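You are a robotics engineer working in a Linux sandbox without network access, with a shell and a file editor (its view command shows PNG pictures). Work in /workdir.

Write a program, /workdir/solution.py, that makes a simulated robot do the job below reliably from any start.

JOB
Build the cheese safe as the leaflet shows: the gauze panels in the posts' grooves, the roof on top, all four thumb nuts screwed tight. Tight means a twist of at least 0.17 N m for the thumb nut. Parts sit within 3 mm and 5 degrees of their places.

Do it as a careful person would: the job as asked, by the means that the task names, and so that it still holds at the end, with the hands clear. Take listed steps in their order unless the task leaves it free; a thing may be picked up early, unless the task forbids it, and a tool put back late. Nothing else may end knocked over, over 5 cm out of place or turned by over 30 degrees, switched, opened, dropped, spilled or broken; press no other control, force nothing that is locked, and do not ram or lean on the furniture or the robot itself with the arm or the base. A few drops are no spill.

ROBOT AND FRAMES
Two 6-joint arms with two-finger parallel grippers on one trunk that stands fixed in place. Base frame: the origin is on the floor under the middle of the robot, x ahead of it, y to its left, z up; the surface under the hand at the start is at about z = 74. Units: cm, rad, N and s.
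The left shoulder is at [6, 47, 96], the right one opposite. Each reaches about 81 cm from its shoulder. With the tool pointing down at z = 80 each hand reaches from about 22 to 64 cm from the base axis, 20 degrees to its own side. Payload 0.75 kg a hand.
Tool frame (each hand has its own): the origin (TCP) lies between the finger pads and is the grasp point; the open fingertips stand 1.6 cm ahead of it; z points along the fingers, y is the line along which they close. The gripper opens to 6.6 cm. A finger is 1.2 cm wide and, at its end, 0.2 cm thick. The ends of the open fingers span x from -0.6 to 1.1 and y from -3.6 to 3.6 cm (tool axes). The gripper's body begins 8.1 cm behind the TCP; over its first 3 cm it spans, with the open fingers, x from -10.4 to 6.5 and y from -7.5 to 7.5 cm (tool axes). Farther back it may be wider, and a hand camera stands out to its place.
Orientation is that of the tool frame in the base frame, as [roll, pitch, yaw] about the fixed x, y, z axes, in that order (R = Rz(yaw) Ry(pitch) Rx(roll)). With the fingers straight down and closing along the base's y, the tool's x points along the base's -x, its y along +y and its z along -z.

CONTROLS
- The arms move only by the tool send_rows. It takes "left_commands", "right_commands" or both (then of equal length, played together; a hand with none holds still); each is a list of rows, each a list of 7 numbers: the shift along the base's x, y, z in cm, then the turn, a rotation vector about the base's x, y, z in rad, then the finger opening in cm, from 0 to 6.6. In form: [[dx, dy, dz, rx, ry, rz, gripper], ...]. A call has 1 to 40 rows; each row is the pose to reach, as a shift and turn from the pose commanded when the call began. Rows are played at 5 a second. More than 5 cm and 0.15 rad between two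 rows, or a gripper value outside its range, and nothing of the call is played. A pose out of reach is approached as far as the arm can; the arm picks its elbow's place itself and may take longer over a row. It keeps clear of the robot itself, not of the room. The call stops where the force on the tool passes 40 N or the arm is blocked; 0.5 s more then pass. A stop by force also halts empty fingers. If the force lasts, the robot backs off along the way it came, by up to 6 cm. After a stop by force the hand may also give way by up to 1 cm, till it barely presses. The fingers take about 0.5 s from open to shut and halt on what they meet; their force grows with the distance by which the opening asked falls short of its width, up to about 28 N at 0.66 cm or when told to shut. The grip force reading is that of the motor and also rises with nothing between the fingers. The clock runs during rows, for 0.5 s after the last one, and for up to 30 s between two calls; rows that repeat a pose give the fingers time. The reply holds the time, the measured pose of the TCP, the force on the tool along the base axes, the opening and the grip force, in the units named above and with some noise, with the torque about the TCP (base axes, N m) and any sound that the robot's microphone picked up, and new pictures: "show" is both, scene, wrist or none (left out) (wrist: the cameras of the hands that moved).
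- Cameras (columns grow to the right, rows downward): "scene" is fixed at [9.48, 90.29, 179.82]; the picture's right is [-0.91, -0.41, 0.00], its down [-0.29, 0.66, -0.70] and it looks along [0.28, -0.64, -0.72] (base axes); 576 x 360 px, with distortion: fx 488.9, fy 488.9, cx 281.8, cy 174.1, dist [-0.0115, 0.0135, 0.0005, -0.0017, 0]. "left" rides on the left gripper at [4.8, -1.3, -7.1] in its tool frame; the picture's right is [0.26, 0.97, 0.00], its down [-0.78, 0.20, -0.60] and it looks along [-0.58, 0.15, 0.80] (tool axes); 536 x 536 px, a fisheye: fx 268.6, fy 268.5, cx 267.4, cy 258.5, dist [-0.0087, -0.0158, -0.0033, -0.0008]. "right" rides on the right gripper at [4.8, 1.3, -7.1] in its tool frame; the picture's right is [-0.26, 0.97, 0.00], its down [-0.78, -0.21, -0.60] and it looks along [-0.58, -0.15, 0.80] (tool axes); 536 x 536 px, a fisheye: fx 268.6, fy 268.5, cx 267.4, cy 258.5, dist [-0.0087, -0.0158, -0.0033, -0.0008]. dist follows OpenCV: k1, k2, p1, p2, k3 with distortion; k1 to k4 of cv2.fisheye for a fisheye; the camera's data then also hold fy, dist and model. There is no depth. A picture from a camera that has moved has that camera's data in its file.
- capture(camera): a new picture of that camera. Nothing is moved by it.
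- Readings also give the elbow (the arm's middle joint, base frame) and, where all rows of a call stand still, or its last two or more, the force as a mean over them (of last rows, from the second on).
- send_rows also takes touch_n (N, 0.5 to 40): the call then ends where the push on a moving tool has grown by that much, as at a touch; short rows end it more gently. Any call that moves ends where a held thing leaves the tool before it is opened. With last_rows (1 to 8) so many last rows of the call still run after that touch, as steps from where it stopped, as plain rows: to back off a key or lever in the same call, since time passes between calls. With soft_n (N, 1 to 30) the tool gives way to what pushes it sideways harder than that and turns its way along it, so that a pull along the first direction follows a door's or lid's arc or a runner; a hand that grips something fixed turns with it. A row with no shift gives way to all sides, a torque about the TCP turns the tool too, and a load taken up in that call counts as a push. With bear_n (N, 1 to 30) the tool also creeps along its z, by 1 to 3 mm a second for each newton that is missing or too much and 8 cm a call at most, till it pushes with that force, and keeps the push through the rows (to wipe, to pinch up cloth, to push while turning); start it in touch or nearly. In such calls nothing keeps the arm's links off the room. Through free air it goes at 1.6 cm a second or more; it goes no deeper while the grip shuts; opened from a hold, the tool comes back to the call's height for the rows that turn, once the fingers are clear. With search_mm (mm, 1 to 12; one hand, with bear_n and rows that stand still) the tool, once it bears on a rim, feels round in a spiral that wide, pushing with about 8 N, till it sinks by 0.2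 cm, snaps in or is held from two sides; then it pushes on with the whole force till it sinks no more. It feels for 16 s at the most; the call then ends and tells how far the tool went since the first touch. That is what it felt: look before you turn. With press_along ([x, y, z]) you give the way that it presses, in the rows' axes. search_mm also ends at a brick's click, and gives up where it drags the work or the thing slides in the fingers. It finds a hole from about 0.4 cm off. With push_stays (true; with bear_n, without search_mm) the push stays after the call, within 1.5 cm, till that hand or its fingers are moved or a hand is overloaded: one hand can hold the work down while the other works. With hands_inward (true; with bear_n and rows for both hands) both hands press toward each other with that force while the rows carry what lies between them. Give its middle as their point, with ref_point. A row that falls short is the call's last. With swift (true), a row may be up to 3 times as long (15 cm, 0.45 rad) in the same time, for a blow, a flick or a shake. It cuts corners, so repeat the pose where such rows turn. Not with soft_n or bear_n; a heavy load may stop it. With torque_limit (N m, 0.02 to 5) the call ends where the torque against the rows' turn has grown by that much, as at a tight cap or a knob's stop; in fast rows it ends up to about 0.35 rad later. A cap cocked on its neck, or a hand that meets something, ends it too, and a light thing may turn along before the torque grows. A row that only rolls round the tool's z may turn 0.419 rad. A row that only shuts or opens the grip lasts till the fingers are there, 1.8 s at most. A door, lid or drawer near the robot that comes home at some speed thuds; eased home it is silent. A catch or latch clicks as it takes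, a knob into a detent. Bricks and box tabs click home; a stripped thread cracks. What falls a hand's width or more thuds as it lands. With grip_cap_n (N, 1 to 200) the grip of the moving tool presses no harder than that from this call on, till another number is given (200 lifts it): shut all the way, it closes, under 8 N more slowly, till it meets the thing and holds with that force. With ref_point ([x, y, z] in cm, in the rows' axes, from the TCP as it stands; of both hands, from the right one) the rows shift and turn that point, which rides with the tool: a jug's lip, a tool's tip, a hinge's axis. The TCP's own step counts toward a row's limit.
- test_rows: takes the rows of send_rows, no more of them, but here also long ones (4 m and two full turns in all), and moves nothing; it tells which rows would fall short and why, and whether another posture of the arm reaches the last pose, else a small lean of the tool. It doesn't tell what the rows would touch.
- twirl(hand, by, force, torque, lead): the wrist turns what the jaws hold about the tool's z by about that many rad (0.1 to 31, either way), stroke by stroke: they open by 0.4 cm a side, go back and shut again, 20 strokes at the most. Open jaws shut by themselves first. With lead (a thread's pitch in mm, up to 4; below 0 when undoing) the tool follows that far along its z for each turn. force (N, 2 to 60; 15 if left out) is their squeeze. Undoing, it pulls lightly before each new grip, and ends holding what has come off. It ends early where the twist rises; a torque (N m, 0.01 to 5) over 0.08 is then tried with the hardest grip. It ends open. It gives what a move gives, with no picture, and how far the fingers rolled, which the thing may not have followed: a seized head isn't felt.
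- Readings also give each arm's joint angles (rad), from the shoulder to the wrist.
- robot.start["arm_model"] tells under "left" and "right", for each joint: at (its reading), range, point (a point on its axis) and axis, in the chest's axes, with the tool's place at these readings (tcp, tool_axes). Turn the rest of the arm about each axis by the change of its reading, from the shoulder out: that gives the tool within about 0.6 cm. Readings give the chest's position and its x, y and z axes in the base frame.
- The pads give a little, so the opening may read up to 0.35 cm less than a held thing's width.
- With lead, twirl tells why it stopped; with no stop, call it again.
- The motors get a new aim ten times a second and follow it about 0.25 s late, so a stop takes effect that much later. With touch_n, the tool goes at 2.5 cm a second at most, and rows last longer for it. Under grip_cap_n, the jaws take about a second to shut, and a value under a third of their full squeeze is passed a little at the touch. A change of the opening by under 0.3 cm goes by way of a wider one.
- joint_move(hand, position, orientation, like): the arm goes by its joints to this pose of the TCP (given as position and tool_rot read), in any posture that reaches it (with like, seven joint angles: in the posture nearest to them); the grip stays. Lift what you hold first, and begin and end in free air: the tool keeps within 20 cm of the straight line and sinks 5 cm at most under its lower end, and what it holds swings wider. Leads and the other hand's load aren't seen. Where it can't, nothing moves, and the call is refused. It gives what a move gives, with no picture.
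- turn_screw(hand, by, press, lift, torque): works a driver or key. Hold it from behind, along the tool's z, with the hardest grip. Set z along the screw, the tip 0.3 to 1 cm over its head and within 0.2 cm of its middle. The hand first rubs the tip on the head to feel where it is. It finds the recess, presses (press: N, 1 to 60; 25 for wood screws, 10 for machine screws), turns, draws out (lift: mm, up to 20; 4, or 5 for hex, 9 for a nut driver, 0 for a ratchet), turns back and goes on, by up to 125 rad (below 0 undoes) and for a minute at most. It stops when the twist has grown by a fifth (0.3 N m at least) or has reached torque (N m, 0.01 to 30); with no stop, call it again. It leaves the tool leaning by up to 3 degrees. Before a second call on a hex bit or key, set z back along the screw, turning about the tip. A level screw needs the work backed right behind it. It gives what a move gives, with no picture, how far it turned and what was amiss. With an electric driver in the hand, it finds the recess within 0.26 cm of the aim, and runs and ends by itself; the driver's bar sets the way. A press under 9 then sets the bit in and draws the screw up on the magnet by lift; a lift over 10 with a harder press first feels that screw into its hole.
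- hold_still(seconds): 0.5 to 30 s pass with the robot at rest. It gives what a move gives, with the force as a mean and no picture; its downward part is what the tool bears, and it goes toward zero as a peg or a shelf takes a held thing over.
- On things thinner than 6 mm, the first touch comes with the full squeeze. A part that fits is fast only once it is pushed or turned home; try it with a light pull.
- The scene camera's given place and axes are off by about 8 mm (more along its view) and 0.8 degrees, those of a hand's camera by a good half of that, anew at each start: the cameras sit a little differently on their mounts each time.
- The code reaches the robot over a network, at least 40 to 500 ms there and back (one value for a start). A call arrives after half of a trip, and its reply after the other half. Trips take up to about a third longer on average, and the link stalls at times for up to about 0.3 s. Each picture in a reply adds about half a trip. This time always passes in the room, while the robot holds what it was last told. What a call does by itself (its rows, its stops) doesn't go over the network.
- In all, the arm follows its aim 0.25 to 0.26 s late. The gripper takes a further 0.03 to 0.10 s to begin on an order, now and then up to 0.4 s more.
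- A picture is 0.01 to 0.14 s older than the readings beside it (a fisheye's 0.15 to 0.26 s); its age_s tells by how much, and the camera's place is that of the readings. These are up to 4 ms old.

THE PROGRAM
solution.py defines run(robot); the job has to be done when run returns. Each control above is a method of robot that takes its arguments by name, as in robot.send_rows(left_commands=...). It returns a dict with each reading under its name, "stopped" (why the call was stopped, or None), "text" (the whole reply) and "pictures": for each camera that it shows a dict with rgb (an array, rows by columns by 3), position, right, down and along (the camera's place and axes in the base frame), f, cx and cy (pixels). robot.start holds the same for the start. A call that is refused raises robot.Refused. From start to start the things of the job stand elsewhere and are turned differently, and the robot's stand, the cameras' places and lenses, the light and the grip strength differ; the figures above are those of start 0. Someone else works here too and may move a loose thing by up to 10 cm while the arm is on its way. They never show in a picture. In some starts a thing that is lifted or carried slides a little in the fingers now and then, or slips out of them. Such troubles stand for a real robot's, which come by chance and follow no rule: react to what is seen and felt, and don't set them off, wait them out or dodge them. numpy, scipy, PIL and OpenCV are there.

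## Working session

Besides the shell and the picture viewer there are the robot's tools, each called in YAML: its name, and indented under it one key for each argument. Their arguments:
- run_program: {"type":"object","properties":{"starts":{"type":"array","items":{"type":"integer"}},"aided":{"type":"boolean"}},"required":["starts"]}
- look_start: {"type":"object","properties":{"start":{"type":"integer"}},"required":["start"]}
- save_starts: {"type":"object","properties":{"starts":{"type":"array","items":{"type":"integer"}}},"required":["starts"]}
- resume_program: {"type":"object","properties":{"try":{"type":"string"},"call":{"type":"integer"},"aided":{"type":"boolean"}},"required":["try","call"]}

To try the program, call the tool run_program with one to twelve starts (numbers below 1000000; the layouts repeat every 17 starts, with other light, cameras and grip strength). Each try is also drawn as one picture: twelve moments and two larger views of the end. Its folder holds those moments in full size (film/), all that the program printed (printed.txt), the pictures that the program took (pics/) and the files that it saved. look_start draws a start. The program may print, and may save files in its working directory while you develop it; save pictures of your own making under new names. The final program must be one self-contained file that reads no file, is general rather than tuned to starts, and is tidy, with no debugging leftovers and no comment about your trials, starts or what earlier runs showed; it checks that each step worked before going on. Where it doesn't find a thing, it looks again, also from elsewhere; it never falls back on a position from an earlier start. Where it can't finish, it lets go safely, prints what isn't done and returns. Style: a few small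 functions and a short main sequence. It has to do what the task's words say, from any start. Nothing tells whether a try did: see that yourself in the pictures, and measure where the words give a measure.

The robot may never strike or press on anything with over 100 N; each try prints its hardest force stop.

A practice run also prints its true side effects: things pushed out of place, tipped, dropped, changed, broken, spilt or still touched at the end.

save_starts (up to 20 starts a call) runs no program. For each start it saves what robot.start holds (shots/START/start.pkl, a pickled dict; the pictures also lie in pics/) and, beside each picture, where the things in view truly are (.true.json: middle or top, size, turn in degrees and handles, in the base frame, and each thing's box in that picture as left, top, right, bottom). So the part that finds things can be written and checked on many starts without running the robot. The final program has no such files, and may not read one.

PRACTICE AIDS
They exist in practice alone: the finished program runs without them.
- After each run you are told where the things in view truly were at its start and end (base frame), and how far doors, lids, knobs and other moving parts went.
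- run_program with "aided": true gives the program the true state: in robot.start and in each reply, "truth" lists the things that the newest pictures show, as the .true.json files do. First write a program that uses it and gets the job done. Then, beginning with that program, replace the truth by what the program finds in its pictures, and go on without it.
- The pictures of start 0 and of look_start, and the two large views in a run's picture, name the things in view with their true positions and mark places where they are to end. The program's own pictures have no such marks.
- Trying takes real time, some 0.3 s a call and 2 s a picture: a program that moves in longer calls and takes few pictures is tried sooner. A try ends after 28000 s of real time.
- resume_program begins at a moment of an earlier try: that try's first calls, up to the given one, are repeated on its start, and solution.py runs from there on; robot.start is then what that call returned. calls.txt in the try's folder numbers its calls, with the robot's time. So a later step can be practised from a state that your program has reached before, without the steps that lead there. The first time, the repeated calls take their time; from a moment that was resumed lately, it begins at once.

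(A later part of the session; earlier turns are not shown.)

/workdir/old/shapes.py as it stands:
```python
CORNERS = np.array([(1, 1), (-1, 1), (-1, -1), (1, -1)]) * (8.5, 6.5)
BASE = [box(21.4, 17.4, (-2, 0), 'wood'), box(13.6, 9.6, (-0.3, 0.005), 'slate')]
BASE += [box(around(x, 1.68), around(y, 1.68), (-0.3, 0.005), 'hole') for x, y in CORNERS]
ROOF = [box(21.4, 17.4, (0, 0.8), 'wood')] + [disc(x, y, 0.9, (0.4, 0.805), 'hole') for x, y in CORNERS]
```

```bash
cd /workdir; cat dev/kin.py dev/shapes.py
```

```text
import cv2
import numpy as np
from scipy.ndimage import maximum_filter1d
from scipy.spatial import ConvexHull
from scipy.spatial.transform import Rotation

# ---------------------------------------------------------------- poses and arm kinematics

PI = np.pi
SIDE = {'left': -1.0, 'right': 1.0}
UPPER_ARM, FOREARM, HAND = np.array([5.955, 0, 30.0]), 30.0, 19.97
LOW = np.array([-3.054, -1.815, 0.035, -3.054, -1.832, -3.054])
HIGH = np.array([3.054, 1.221, 3.106, 3.054, 2.199, 3.054])


def rot_x(a):
    return np.array([[1, 0, 0], [0, np.cos(a), -np.sin(a)], [0, np.sin(a), np.cos(a)]])


def rot_y(a):
    return np.array([[np.cos(a), 0, np.sin(a)], [0, 1, 0], [-np.sin(a), 0, np.cos(a)]])


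def rot_z(a):
    return np.array([[np.cos(a), -np.sin(a), 0], [np.sin(a), np.cos(a), 0], [0, 0, 1]])


def pose(p=(0, 0, 0), R=np.eye(3)):
    T = np.eye(4)
    T[:3, :3], T[:3, 3] = R, p
    return T


def inv(T):
    return pose(-T[:3, :3].T @ T[:3, 3], T[:3, :3].T)


def apply(T, points):
    return np.asarray(points, float) @ T[:3, :3].T + T[:3, 3]


def rotvec(R):
    return Rotation.from_matrix(R).as_rotvec()


def twist(x):
    return pose(x[:3], cv2.Rodrigues(np.array(x[3:], float))[0])


def untwist(T):
    return np.r_[T[:3, 3], rotvec(T[:3, :3])]


def raised(T, height):
    return pose((0, 0, height)) @ T


def heading(T):
    return np.arctan2(T[1, 0], T[0, 0])


def down(yaw, lean=0.0):
    """The tool pointing down, its camera looking toward yaw; lean tips the fingers that way."""
    return rot_z(yaw) @ rot_y(PI - lean)


def shoulder(hand):
    return np.array([6, -47 * SIDE[hand], 96])


def fk(hand, q):
    s = SIDE[hand]
    waist = rot_z(s * q[0])
    forearm = waist @ rot_y(q[1] + q[2])
    R = forearm @ rot_z(s * q[3]) @ rot_y(q[4]) @ rot_z(s * q[5])
    return pose(shoulder(hand) + waist @ rot_y(q[1]) @ UPPER_ARM + forearm[:, 2] * FOREARM + R[:, 2] * HAND, R)


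def ik(hand, T):
    """Elbow-up, wrist-down joint angles for a tool pose; the arm is stretched where it is out of reach."""
    s, wrist = SIDE[hand], T[:3, 3] - HAND * T[:3, 2] - shoulder(hand)
    upper, crook = np.linalg.norm(UPPER_ARM), np.arctan2(UPPER_ARM[0], UPPER_ARM[2])
    bend = np.arccos(np.clip((wrist @ wrist - upper ** 2 - FOREARM ** 2) / (2 * upper * FOREARM), -1, 1))
    waist = np.arctan2(wrist[1], wrist[0])
    lift = np.arctan2(np.hypot(*wrist[:2]), wrist[2]) - np.arctan2(FOREARM * np.sin(bend), upper + FOREARM * np.cos(bend))
    W = (rot_z(waist) @ rot_y(lift + bend)).T @ T[:3, :3]
    return np.array([s * waist, lift - crook, bend + crook, s * np.arctan2(W[1, 2], W[0, 2]),
                     np.arccos(np.clip(W[2, 2], -1, 1)), s * np.arctan2(W[2, 1], -W[2, 0])])


def read_tool(reply, hand):
    return pose(reply[hand + '_position'], Rotation.from_euler('xyz', reply[hand + '_tool_rot']).as_matrix())


# ---------------------------------------------------------------- shapes

TABLE_Z = 74.0
COLOUR = dict(table=(80, 120, 170), wood=(222, 192, 135), pale=(228, 198, 160), post=(205, 170, 125), slate=(82, 92, 112),
              hole=(52, 40, 27), green=(95, 155, 118), gauze=(135, 130, 125), brass=(170, 135, 70), knurl=(75, 65, 40),
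              handle=(125, 85, 70), finger=(28, 28, 30))
PAINT = {name: i for i, name in enumerate(COLOUR)}
RGB = np.array(list(COLOUR.values()), float)


def solid(points, paint, edges=None):
    """A convex solid: its corners, face planes, edges (all, or those listed by corner) and paint."""
    points = np.array(points, float)
    planes = np.unique(ConvexHull(points).equations.round(6) + 0.0, axis=0)
    on = np.abs(points @ planes[:, :3].T + planes[:, 3]) < 1e-3
    if edges is None:
        edges = np.argwhere(np.triu(on.astype(int) @ on.T >= 2, 1))
    return points, planes, points[np.array(edges, int).reshape(-1, 2)], PAINT[paint]


def box(x, y, z, paint, edges=None):
    x, y, z = (span(0, v) if np.isscalar(v) else v for v in (x, y, z))
    return solid([(a, b, c) for a in x for b in y for c in z], paint, edges)


def disc(x, y, width, z, paint, sides=12, edges=None):
    angles = np.arange(sides) * 2 * PI / sides
    r = width / 2 * (1 + (PI / sides) ** 2 / 3)
    return solid([(x + r * np.cos(a), y + r * np.sin(a), c) for a in angles for c in z], paint, edges)


def span(middle, size):
    return middle - size / 2, middle + size / 2


def panel_shape(length):
    stiles = [box(span(s * (length / 2 - 0.7), 1.4), 0.6, (0, 9.7), 'green') for s in (-1, 1)]
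    rails = [box(length - 2.8, 0.6, z, 'green') for z in ((0, 1.2), (8.5, 9.7))]
    return stiles + rails + [box(length - 2.8, 0.1, (1.2, 8.5), 'gauze', ())]


def finger_shape(side):
    """The pointed end with the three edges that show, and a block that hides the rest; y counts from the pad."""
    tip = [(-0.18, 0.004, 1.567), (0.818, 0.004, 1.567), (0.818, 0.132, 1.567), (-1.776, 0.439, -3), (1.439, 1.462, -1.5),
           (-1.776, 1.6, -3), (1.439, 0.3, -1.5)]
    rest = [(x, y, z) for x in (-1.5, 1.9) for y, z in ((0.5, -1.5), (2.2, -0.8), (6, -3.5))]
    rest += [(x, y, -6.5) for x in (-3.5, 2.5) for y in (0, 6)] + [(-2.2, 0.3, -3)]
    return [solid(np.multiply(tip, (1, side, 1)), 'finger', ((0, 1), (0, 3), (2, 4))),
            solid(np.multiply(rest, (1, side, 1)), 'finger', ())]


# Origins: the top of the base and of the holders, a post's shoulder, the underside of the other parts.
CORNERS = np.array([(-1, -1), (1, -1), (1, 1), (-1, 1)]) * (8.5, 6.5)
POST_HEIGHT, PANEL_HEIGHT, ROOF_THICKNESS, NUT_HEIGHT = 9.8, 9.7, 0.8, 1.2
BASE = [box(21.4, 17.4, (-2, 0), 'wood'), box(13.6, 9.6, (-0.3, 0.005), 'slate')]
BASE += [box(span(x, 1.68), span(y, 1.68), (-0.3, 0.005), 'hole') for x, y in CORNERS]
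POST = [box(x, y, (0, POST_HEIGHT), 'post') for x, y in (((-1.2, 0.6), (-1.2, 0.6)), ((0.36, 1.2), (0.36, 1.2)),
                                                          ((0.6, 1.2), (-1.2, -0.36)), ((-1.2, -0.36), (0.6, 1.2)))]
POST += [box(1.6, 1.6, (-1.3, 0), 'post'), disc(0, 0, 0.6, (POST_HEIGHT, POST_HEIGHT + 1.6), 'brass', 8)]
ROOF = [box(21.4, 17.4, (0, ROOF_THICKNESS), 'wood'), box(6.6, 1.8, (ROOF_THICKNESS, 3.8), 'handle')]
ROOF += [disc(x, y, 0.9, (0.4, ROOF_THICKNESS + 0.005), 'hole') for x, y in CORNERS]
NUT = [disc(0, 0, 2.45, (0, NUT_HEIGHT), 'knurl', 16), disc(0, 0, 2.4, (0.6, NUT_HEIGHT + 0.005), 'brass', 16, ())]
POST_HOLDER, PANEL_HOLDER = [box(22, 5.6, (-2, 0), 'pale')], [box(18.4, 18.4, (-2.2, 0), 'pale')]
POST_SLOTS, PANEL_SLOTS = (-8.25, -2.75, 2.75, 8.25), ((-7.2, 11.7), (-2.4, 15.7), (2.4, 11.7), (7.2, 15.7))
```

```bash
cd /workdir; cat dev/vis.py
```

```text
# ---------------------------------------------------------------- what is known: frames with a joint uncertainty

class Belief:
    """All estimated frames and the covariance of their errors, six numbers each."""

    def __init__(self):
        self.frames, self.cov = [], np.zeros((0, 0))

    def add(self, frame):
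        self.frames.append(frame)
        self.cov = np.pad(self.cov, (0, 6))
        return slice(len(self.cov) - 6, len(self.cov))

    def bodies(self):
        return [f for f in self.frames if isinstance(f, Body) and f.known]


def sigmas(across, up, tilt, turn):
    return np.array([across, across, up, tilt, tilt, turn])


class Frame:
    """A pose in a parent frame, or in the room."""

    def __init__(self, belief, state, parent, sigma):
        self.belief, self.state, self.parent, self.cols = belief, state, parent, belief.add(self)
        self.doubt(sigma)

    def doubt(self, sigma, keep=1.0):
        """Add uncertainty; with keep under 1 the error is also that much less tied to what is known."""
        cov = self.belief.cov
        cov[self.cols] *= keep
        cov[:, self.cols] *= keep
        cov[self.cols, self.cols] += np.diag(np.square(sigma) + 1e-10)

    def put(self, T, parent, sigma):
        """Start afresh at pose T in the room, riding on parent."""
        self.parent, self.state = parent, T if parent is None else inv(parent.T) @ T
        self.doubt(sigma, keep=0)

    @property
    def T(self):
        return self.state if self.parent is None else self.parent.T @ self.state

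    def correct(self, state, error):
        self.state = state @ twist(error)

    def slopes(self):
        """How the frame shifts and turns about the room's origin with each number of the belief."""
        J = np.zeros((6, len(self.belief.cov))) if self.parent is None else self.parent.slopes()
        T = self.T
        J[:, self.cols] = np.block([[T[:3, :3], np.cross(T[:3, 3], T[:3, :3].T).T], [np.zeros((3, 3)), T[:3, :3]]])
        return J


class Joints(Frame):
    """The end of an arm: the read angles q and, as state, the offsets by which they are wrong."""

    def __init__(self, belief, hand):
        super().__init__(belief, np.zeros(6), None, np.full(6, 0.05))
        self.hand, self.q = hand, np.zeros(6)

    @property
    def T(self):
        return fk(self.hand, self.q + self.state)

    def correct(self, state, error):
        self.state = state + error

    def slopes(self):
        J, back = np.zeros((6, len(self.belief.cov))), inv(self.T)
        J[:, self.cols] = np.transpose([untwist(fk(self.hand, self.q + self.state + d) @ back) for d in 1e-6 * np.eye(6)]) / 1e-6
        return J


class Body(Frame):
    """A frame with a shape of convex solids. known: its pose can be trusted; score: how well it fitted last."""

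    def __init__(self, belief, name, solids, state=np.eye(4), parent=None, sigma=np.zeros(6)):
        super().__init__(belief, state, parent, sigma)
        self.name, self.known, self.score, self.count = name, parent is not None, 0.0, 0
        self.points, self.planes, self.edges = (np.concatenate([s[i] for s in solids]) for i in range(3))
        self.first = np.cumsum([0] + [len(s[1]) for s in solids[:-1]])
        self.part = np.repeat(np.arange(len(solids)), [len(s[1]) for s in solids])
        self.paint = np.array([s[3] for s in solids])

    def hit(self, origin, rays):
        """Which rays come near the body; the distance, paint and surface normal where they meet it."""
        T = self.T
        o, d = apply(inv(T), origin), rays @ T[:3, :3] + 1e-12
        a, b = (self.points.min(0) - o) / d, (self.points.max(0) - o) / d
        near = np.flatnonzero(np.minimum(a, b).max(1).clip(0) <= np.maximum(a, b).min(1))
        facing = d[near] @ self.planes[:, :3].T
        t = -(self.planes[:, :3] @ o + self.planes[:, 3]) / facing
        front = np.where(facing < 0, t, -np.inf)
        enter = np.maximum.reduceat(front, self.first, 1)
        leave = np.minimum.reduceat(np.where(facing > 0, t, np.inf), self.first, 1)
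        enter = np.where((enter <= leave) & (enter > 0), enter, np.inf)
        k = enter.argmin(1)
        face = np.where(self.part == k[:, None], front, -np.inf).argmax(1)
        return near, enter.min(1), self.paint[k], self.planes[face, :3] @ T[:3, :3].T

    def outline(self, eye, step):
        """Points on the body's edges, about step rad apart as seen from eye, and the edges' directions."""
        a, b = apply(self.T, self.edges).transpose(1, 0, 2)
        length = np.linalg.norm(b - a, axis=1)
        n = (length / (step * np.linalg.norm((a + b) / 2 - eye, axis=1).clip(7))).astype(int).clip(1)
        k = np.repeat(np.arange(len(n)), n)
        share = (np.arange(len(k)) - (np.cumsum(n) - n)[k] + 0.7) / (n[k] + 0.4)
        return a[k] + share[:, None] * (b - a)[k], ((b - a) / length[:, None])[k]


# ---------------------------------------------------------------- fitting the shapes' edges to a picture

def features(rgb):
    """Brightness, warmth and greenness; the last two hardly change with shade."""
    r, g, b = np.moveaxis(np.asarray(rgb, np.float32), -1, 0)
    s = r + g + b + 30
    return np.stack([0.5 * np.log(s), 2 * (r - b) / s, 1.5 * (2 * g - r - b) / s], -1)


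def sample(image, uv):
    uv = uv.astype(np.float32)
    return cv2.remap(image, uv[..., 0], uv[..., 1], cv2.INTER_LINEAR, borderMode=cv2.BORDER_REPLICATE)


class View:
    """A fisheye picture and the frame of its camera."""

    def __init__(self, picture, camera):
        self.camera, self.rgb = camera, np.ascontiguousarray(picture['rgb'][..., :3]).astype(np.float32)
        self.features = features(cv2.GaussianBlur(self.rgb, (0, 0), 0.7))
        self.f, self.c = np.array([picture['f'], picture['fy']]), np.array([picture['cx'], picture['cy']])
        self.dist = np.asarray(picture['dist'], float)
        v, u = np.indices(self.rgb.shape[:2])
        self.open = (np.hypot(u - self.c[0], v - self.c[1]) < 0.985 * self.f[0]) & (np.minimum(u, v) > 3) & (u < len(u) - 4) & (v < 470)

    def bend(self, angle):
        return np.polyval(np.r_[self.dist[::-1], 1], np.minimum(angle, 1.45) ** 2)

    def pixel(self, points):
        P = apply(inv(self.camera.T), points)
        r = np.hypot(P[..., 0], P[..., 1]) + 1e-9
        angle = np.arctan2(r, P[..., 2])
        return P[..., :2] * (angle * self.bend(angle) / r)[..., None] * self.f + self.c

    def ray(self, uv):
        m = (np.asarray(uv, float) - self.c) / self.f
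        angle = r = np.hypot(m[..., 0], m[..., 1]) + 1e-9
        for _ in range(5):
            angle = r / self.bend(angle)
        return np.concatenate([m * (np.sin(angle) / r)[..., None], np.cos(angle)[..., None]], -1) @ self.camera.T[:3, :3].T

    def sees(self, uv):
        i = np.clip(np.round(uv).astype(int), 0, len(self.open) - 1)
        return self.open[i[..., 1], i[..., 0]]

    def cast(self, bodies, uv):
        """Distance, paint and normal of what the pixels should show; the table where no body is."""
        rays, eye = self.ray(uv), self.camera.T[:3, 3]
        far = (TABLE_Z - eye[2]) / np.minimum(rays[:, 2], -0.02) + 5.0
        paint, normal = np.zeros(len(rays), int), np.tile([0, 0, 1.0], (len(rays), 1))
        for body in bodies:
            i, d, p, n = body.hit(eye, rays)
            m = d < far[i]
            far[i[m]], paint[i[m]], normal[i[m]] = d[m], p[m], n[m]
        return far, paint, normal


def visible_edges(view, used):
    """Edge points that should show: place, pixel, normal, owner, the change of colour across, and whether it is clean."""
    eye, bodies = view.camera.T[:3, 3], view.camera.belief.bodies()
    parts = [b.outline(eye, 4 / view.f[0]) for b in used]
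    P, along = (np.concatenate([p[i] for p in parts]) for i in (0, 1))
    owner = np.repeat(np.arange(len(used)), [len(p[0]) for p in parts])
    uv = view.pixel(P)
    t = view.pixel(P + 0.01 * along) - uv
    size = np.linalg.norm(t, axis=1)
    m = view.sees(uv) & (size > 0.003)
    P, uv, owner, n = P[m], uv[m], owner[m], np.c_[-t[m, 1], t[m, 0]] / size[m, None]
    (d0, p0, n0), (d1, p1, n1) = (view.cast(bodies, uv + s * 0.02 * n) for s in (-1, 1))
    shaped = (np.abs(d0 - d1) > 0.15) | ((n0 * n1).sum(1) < 0.6)
    m = ((p0 != p1) | shaped & (p0 != PAINT['finger'])) & (np.abs(np.minimum(d0, d1) - np.linalg.norm(P - eye, axis=1)) < 0.06)
    P, uv, owner, n, p0, p1, n0, n1 = (a[m] for a in (P, uv, owner, n, p0, p1, n0, n1))
    (_, q0, m0), (_, q1, m1) = (view.cast(bodies, uv + s * 1.8 * n) for s in (-1, 1))
    clean = (q0 == p0) & (q1 == p1) & ((m0 * n0).sum(1) > 0.6) & ((m1 * n1).sum(1) > 0.6)
    a, b = (features(RGB[p] * (0.66 + 0.34 * k[:, 2:].clip(0, 1))) for p, k in ((q0, m0), (q1, m1)))
    return P, uv, n, owner, b - a, clean


def edge_strength(view, uv, n, change, reach):
    """For each point, how well an edge of the expected kind fits at each offset along its normal."""
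    offsets = np.arange(-reach - 1, reach + 1.1, 0.5)
    at, t = uv[:, None] + offsets[:, None] * n[:, None], np.c_[n[:, 1], -n[:, 0]][:, None]
    f = (sample(view.features, at + t) + sample(view.features, at - t)) / 2
    step, size = f[:, 4:] - f[:, :-4], np.linalg.norm(change, axis=1)[:, None]
    signed, total = (step * (change / (size + 1e-6))[:, None]).sum(2).clip(0), np.linalg.norm(step, axis=2) + 1e-6
    g = np.where(size > 0.22, signed ** 2 / total, total)
    g = np.where(g >= maximum_filter1d(g, 5, axis=1), g, 0) * view.sees(at[:, 2:-2])
    return offsets[2:-2], g * g / (g * g + (0.03 + 0.13 * size) ** 2)


def exact_edge(view, uv, n, offset):
    """The sub-pixel offset of the colour step that lies near the given one."""
    t = np.c_[n[:, 1], -n[:, 0]][:, None]
    for _ in range(2):
        at = uv[:, None] + (offset[:, None] + np.linspace(-2, 2, 9))[..., None] * n[:, None]
        c = sample(view.rgb, at + t) + sample(view.rgb, at) + sample(view.rgb, at - t)
        d = c[:, -1:] - c[:, :1]
        level = ((c - c[:, :1]) * d).sum(2) / ((d * d).sum(2) + 1e-3)
        offset = offset + np.clip(2.25 - 0.5 * level.sum(1), -0.7, 0.7)
    return offset


def rough_match(J, offsets, strength, moved, reach):
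    """Random search for the correction that puts most points on edges."""
    rng = np.random.default_rng(0)
    power, ways = np.linalg.eigh(J.T @ J / len(J))
    power, ways = power[-10:].clip(0), ways[:, -10:]
    spread, x = (power > 0.05) / np.sqrt(1 + 2 * power / reach ** 2), np.zeros(10)
    for width in (reach / 4, reach / 7, reach / 12):
        soft = np.minimum(cv2.GaussianBlur(strength.astype(np.float32), (0, 1), 2 * width, sigmaY=0.01) * 5 * width, 1)
        tries = np.r_[[x], x + rng.normal(size=(700, 10)) * spread * rng.uniform(0.2, 1.2, (700, 1))]
        i = np.clip(np.round((tries @ (J @ ways).T - offsets[0]) * 2).astype(int), 0, len(offsets) - 1)
        x = tries[(soft[np.arange(len(J)), i].sum(1) - ((tries + moved @ ways) ** 2).sum(1)).argmax()]
        spread = spread / 2
    return ways @ x


def fit(view, used, reaches):
    """Correct the belief till the edges of the used bodies lie on those in the picture, and score each body."""
    belief = view.camera.belief
    root = np.linalg.cholesky(belief.cov + 1e-12 * np.eye(len(belief.cov)))
    states, moved = [f.state for f in belief.frames], np.zeros(len(root))
    for body in used:
        body.score = body.count = 0
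    for reach in reaches:
        P, uv, n, owner, change, clean = visible_edges(view, used)
        if len(P) < 6:
            return
        slope = np.stack([((view.pixel(P + 1e-3 * e) - uv) * n).sum(1) / 1e-3 for e in np.eye(3)], 1)
        lever, own = np.c_[slope, np.cross(P, slope)], view.camera.slopes()
        J = np.concatenate([lever[owner == i] @ ((b.slopes() - own) @ root) for i, b in enumerate(used)])
        offsets, strength = edge_strength(view, uv, n, change, reach)
        x = rough_match(J, offsets, strength, moved, reach) if reach > 5 else np.zeros(len(root))
        for width in (2.5, 1.5, 1.0) if reach > 3 else (1.2, 0.8):
            k = (strength * np.exp(-0.5 * ((offsets - (J @ x)[:, None]) / (1.5 * width)) ** 2)).argmax(1)
            found, sure = offsets[k] if reach > 4 else exact_edge(view, uv, n, offsets[k]), strength[np.arange(len(k)), k]
            for _ in range(3):
                miss = found - J @ x
                weight = sure * np.where(clean, 1, 0.15) / (1 + (miss / (0.7 * width)) ** 2) ** 2
                H = J.T * weight @ J + np.eye(len(root))
                x = np.linalg.solve(H, J.T * weight @ found - moved)
        moved = moved + x
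        for frame, state in zip(belief.frames, states):
            frame.correct(state, root[frame.cols] @ moved)
    belief.cov = root @ np.linalg.solve(H, root.T)
    good = (sure > 0.3) & (np.abs(miss) < 1.0)
    for i, body in enumerate(used):
        told = (owner == i) & (np.linalg.norm(change, axis=1) > 0.15)
        body.count, body.score = told.sum(), good[told].sum() / max(told.sum(), 1)
    view.last = (P, uv + (J @ x)[:, None] * n, n, owner, miss, good, weight)  # DEV
```

```bash
cd /workdir; cat dev/arm.py dev/devhead.py dev/util.py
```

```text
# ---------------------------------------------------------------- one arm

MOUNT = dict(left=(4.78, -1.26, -7.03, -0.5441, -0.4185, 1.264), right=(4.83, 1.25, -7.01, -0.4485, -0.5822, 1.7588))
SWAY = sigmas(0.06, 0.06, 0.002, 0.002)
OPEN, REACH = 6.6, 59.3


class Arm:
    """Moves the true tool, as calibrated by the pictures, and makes up for the friction in the joints."""

    def __init__(self, robot, belief, hand):
        self.robot, self.hand, self.opening, self.held = robot, hand, OPEN, None
        self.joints = Joints(belief, hand)
        self.tool = Frame(belief, np.eye(4), self.joints, SWAY)
        self.camera = Frame(belief, twist(MOUNT[hand]), self.tool, sigmas(0.4, 0.4, 0.012, 0.012))
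        self.fingers = [Body(belief, 'finger', finger_shape(s), parent=self.tool) for s in (-1, 1)]
        self.read(robot.start)
        self.aim = fk(hand, self.joints.q + np.mean(self.play(self.joints.q), 0))

    def read(self, reply):
        q = ik(self.hand, read_tool(reply, self.hand))
        keep = np.exp(-np.linalg.norm(q - self.joints.q) / 0.4)
        self.tool.state = twist(keep * untwist(self.tool.state))
        self.tool.doubt(SWAY * np.sqrt(1 - keep ** 2), keep)
        self.joints.q, self.reply, self.gap = q, reply, reply[self.hand + '_finger_gap']
        for side, finger in zip((-1, 1), self.fingers):
            finger.state = pose((0, side * self.gap / 2, 0))

    def angles(self, T):
        return ik(self.hand, T @ inv(self.tool.state)) - self.joints.state

    def wrist(self, T):
        return T[:3, 3] - HAND * T[:3, 2] - shoulder(self.hand)

    def strain(self, T):
        """Zero for an easy pose, over 100 for one that the arm cannot take."""
        stretch, q = np.linalg.norm(self.wrist(T)), self.angles(T)
        room = min((q - LOW).min(), (HIGH - q).min())
        return max(0, stretch - 55.5) ** 2 + 100 * (stretch > REACH) + 100 * (room < 0.06) + 10 * max(0, 0.3 - room)

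    def nearest(self, T):
        """The pose, drawn in toward the shoulder as far as the reach demands."""
        w = self.wrist(T)
        share = np.sqrt(max(57.5 ** 2 - w[2] ** 2, 1)) / np.hypot(*w[:2])
        return pose(np.r_[w[:2], 0] * min(0, share - 1)) @ T

    def play(self, q):
        """How far each joint's command leads the joint while it falls, and while it rises."""
        radius = np.hypot(*self.wrist(fk(self.hand, q))[:2])
        return 1e-3 * np.array([[-2.6, -0.85 * radius, -15, -3.5, -3.5, -3], [2.6, -3, -1, 3.5, 4.5, 3]])

    def send(self, aims, opening=None, **options):
        self.opening = self.opening if opening is None else opening
        rows = [[*(T[:3, 3] - self.aim[:3, 3]), *rotvec(T[:3, :3] @ self.aim[:3, :3].T), self.opening] for T in aims]
        self.aim = aims[-1]
        self.read(self.robot.send_rows(**{self.hand + '_commands': np.array(rows).tolist()}, **options))
        if self.reply['stopped'] or 'bear_n' in options:
            self.aim = fk(self.hand, self.joints.q + np.mean(self.play(self.joints.q), 0))

    def course(self, stops, speed):
        """Commands that lead smoothly through the given joint angles, and the way each joint goes last."""
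        stops = np.array([self.joints.q] + list(stops))
        poses = [fk(self.hand, q) for q in stops]
        steps = [max(np.linalg.norm(untwist(inv(a) @ b)[:3]) / 3.6, np.abs(dq).max() / 0.11, 1e-3)
                 for a, b, dq in zip(poses, poses[1:], np.diff(stops, axis=0))]
        mark, count = np.r_[0, np.cumsum(steps)], int(1.5 * sum(steps) / speed) + 3
        while True:
            at = mark[-1] * (1 - np.cos(PI * np.arange(1, count + 1) / count)) / 2
            q, lead, way, aims = self.joints.q, ik(self.hand, self.aim) - self.joints.q, np.zeros(6), [self.aim]
            for goal in np.transpose([np.interp(at, mark, column) for column in stops.T]):
                moves = np.abs(goal - q) > 3e-4
                way = np.where(moves, np.sign(goal - q), way)
                lead, q = np.where(way == 0, lead, np.where(way < 0, *self.play(goal))), np.where(moves, goal, q)
                aims.append(fk(self.hand, q + lead))
            change = np.array([untwist(inv(a) @ b) for a, b in zip(aims, aims[1:])])
            if np.linalg.norm(change[:, :3], axis=1).max() < 4.9 and np.linalg.norm(change[:, 3:], axis=1).max() < 0.147:
                return aims[1:], way
            aims_too_far = count > 400
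            if aims_too_far:
                raise Failure('no smooth way for the %s arm' % self.hand)
            count += 1 + count // 8

    def move(self, *poses, speed=1.0, opening=None, free=True, look=False, **options):
        """Go through the poses. free: nothing is touched at the end, so the joints' lead can be taken as usual."""
        before = self.joints.q
        aims, way = self.course([np.clip(self.angles(T), LOW + 0.03, HIGH - 0.03) for T in poses], speed)
        aims += aims[-1:] * (1 + look)
        for first in range(0, len(aims), 40):
            last = first + 40 >= len(aims)
            self.send(aims[first:first + 40], opening, **options, **({'show': 'wrist'} if look and last else {}))
            if self.reply['stopped']:
                return False
        q = self.joints.q
        lead, usual = ik(self.hand, self.aim) - q, np.where(way < 0, *self.play(q))
        note('move', self, poses[-1], way, lead, usual)  # DEV
        if free:
            self.aim = fk(self.hand, q + np.where((way != 0) & (np.abs(q - before) > 1e-3), lead + 0.8 * (usual - lead), lead))
        return True

    def line(self, T):
        """Poses on the straight line from the tool to T."""
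        here = self.tool.T
        x = untwist(inv(here) @ T)
        return [here @ twist(x * s) for s in np.linspace(0, 1, 2 + int(np.linalg.norm(x[:3]) / 2))[1:]]

    def grip(self, opening, **options):
        self.send([self.aim] * 3, opening, **options)

    def view(self):
        """A picture from where the arm rests."""
        if self.hand not in (self.reply.get('pictures') or {}) or self.reply is self.robot.start:
            self.send([self.aim], show='wrist')
        return View(self.reply['pictures'][self.hand], self.camera)


class Failure(Exception):
    """A step did not work."""


import pickle, time
LOG = []
np.set_printoptions(precision=3, suppress=True, linewidth=200)
D = np.radians
def note(kind, *a):
    if kind == 'move':
        arm, T, way, lead, usual = a
        LOG.append(dict(kind=kind, h=arm.hand, q=arm.joints.q, goal=arm.angles(T), way=way, lead=lead, usual=usual, force=arm.reply[arm.hand + '_contact_force']))
    if kind == 'view':
        view, arm, used = a
        im = cv2.resize(view.rgb.astype(np.uint8), None, fx=1.5, fy=1.5, interpolation=cv2.INTER_CUBIC)
        if hasattr(view, 'last'):
            for p, g in zip(view.last[1], view.last[5]): cv2.circle(im, np.int32(((p + .5) * 1.5 - .5) * 16), 12, (0, 255, 0) if g else (255, 0, 0), -1, cv2.LINE_AA, 4)
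        k = sum(l['kind'] == 'view' for l in LOG)
        cv2.imwrite('v%03d.jpg' % k, im[..., ::-1], [1, 88])
        print('  v%03d c%d' % (k, Spy.calls), arm.hand[0], ' '.join('%s:%.2f/%d' % (b.name, b.score, b.count) for b in used if b.count))
        LOG.append(dict(kind=kind, h=arm.hand, call=Spy.calls))
class Spy:
    calls = 0
    def __init__(s, robot): s.robot = robot; s.start = robot.start; s.Refused = robot.Refused; s.t0 = time.time()
    def __getattr__(s, name):
        def call(**kw):
            if hasattr(Spy, 'belief'):
                pickle.dump(Spy.belief, open('b%03d.pkl' % Spy.calls, 'wb')) if False else None
            t = time.time(); r = getattr(s.robot, name)(**kw); Spy.calls += 1
            LOG.append(dict(kind='call', name=name, kw=kw, reply=r, real=time.time() - t))
            if r.get('stopped'): print('  STOP c%d' % Spy.calls, r['stopped'])
            return r
        return call
def run(robot):
    robot = Spy(robot)
    try: main(robot)
    finally:
        print('calls', Spy.calls, 'real', round(time.time() - robot.t0), 'in calls', round(sum(l.get('real', 0) for l in LOG)))
        pickle.dump(LOG, open('log.pkl', 'wb'))
def tpose(t, dz=0): return pose(np.array(t['centre']) + [0, 0, dz], rot_z(D(t['yaw'])))
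def extra(r):
    skip = ('clock', 'left_', 'right_', 'chest', 'left joints', 'right joints', 'truth')
    return ' | '.join(l for l in r['text'].split('\n') if not l.startswith(skip))[:600]
def dump_state(B, arms, more=None):
    ix = {id(f): i for i, f in enumerate(B.frames)}
    S = dict(cov=B.cov, frames=[(f.state, ix.get(id(f.parent)), getattr(f, 'known', None)) for f in B.frames], arms=[(a.aim, a.opening, a.joints.q) for a in arms], more=more)
    pickle.dump(S, open('state%03d.pkl' % Spy.calls, 'wb')); print('STATE', Spy.calls)
def load_state(B, arms, path):
    S = pickle.load(open(path, 'rb')); B.cov = S['cov']
    for f, (s, p, k) in zip(B.frames, S['frames']):
        f.state, f.parent = s, None if p is None else B.frames[p]
        if k is not None: f.known = k
    for a, (aim, o, q) in zip(arms, S['arms']): a.aim, a.opening, a.joints.q = aim, o, q; a.read(a.reply)
    return S['more']
import os
os.environ['OMP_NUM_THREADS']=os.environ['OPENBLAS_NUM_THREADS']='1'
import json, pickle, glob, sys, time
import numpy as np
np.set_printoptions(precision=3,suppress=True,linewidth=200)
for _f in ('kin','shapes','vis','arm','find','job'):
    if os.path.exists(f'/workdir/dev/{_f}.py'): exec(compile(open(f'/workdir/dev/{_f}.py').read(),f'/workdir/dev/{_f}.py','exec'))
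D=np.radians
def load(path):
    p = json.load(open(path.replace('.png', '.json'))); p['rgb'] = cv2.imread(path)[..., ::-1].copy()
    return p
def read_pose(pic):
    U, _, V = np.linalg.svd(np.c_[pic['right'], pic['down'], pic['along']])
    return pose(pic['position'], U @ V)
def draw(v,s=1.5,crop=None,mask=False):
    im=v.rgb.astype(np.uint8).copy()
    if mask:
        vv,u=np.indices((268,268))*2.; f=(v.cast(v.camera.belief.bodies(),np.c_[u.ravel(),vv.ravel()])[1]==PAINT['finger']).reshape(268,268)
        f=cv2.resize(f.astype(np.uint8),(536,536))|~v.open
        e=cv2.morphologyEx(f.astype(np.uint8),cv2.MORPH_GRADIENT,np.ones((2,2),np.uint8))>0; im[e]=(200,0,200)
    im=cv2.resize(im,None,fx=s,fy=s,interpolation=cv2.INTER_CUBIC)
    if hasattr(v,'last'):
        P,uv,n,owner,miss,good,w=v.last
        for p,g in zip(uv,good): cv2.circle(im,np.int32(((p+.5)*s-.5)*16),12,(0,255,0) if g else (255,0,0),-1,cv2.LINE_AA,4)
    if crop: im=im[int(crop[1]*s):int(crop[3]*s),int(crop[0]*s):int(crop[2]*s)]
    return im
def save(ims,cols=2,out='/workdir/pics/m.png'):
    h=max(i.shape[0] for i in ims); w=max(i.shape[1] for i in ims)
    cols=min(cols,len(ims)); W=np.zeros((h*((len(ims)+cols-1)//cols),w*cols,3),np.uint8)
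    for k,i in enumerate(ims): W[h*(k//cols):h*(k//cols)+i.shape[0],w*(k%cols):w*(k%cols)+i.shape[1]]=i
    cv2.imwrite(out,W[...,::-1])
def truth(s): return json.load(open(f'/workdir/shots/{s%17}/pics/000_scene.true.json'))['things']
def tpose(t,dz=0): return pose(np.array(t['centre'])+[0,0,dz],rot_z(D(t['yaw'])))
```

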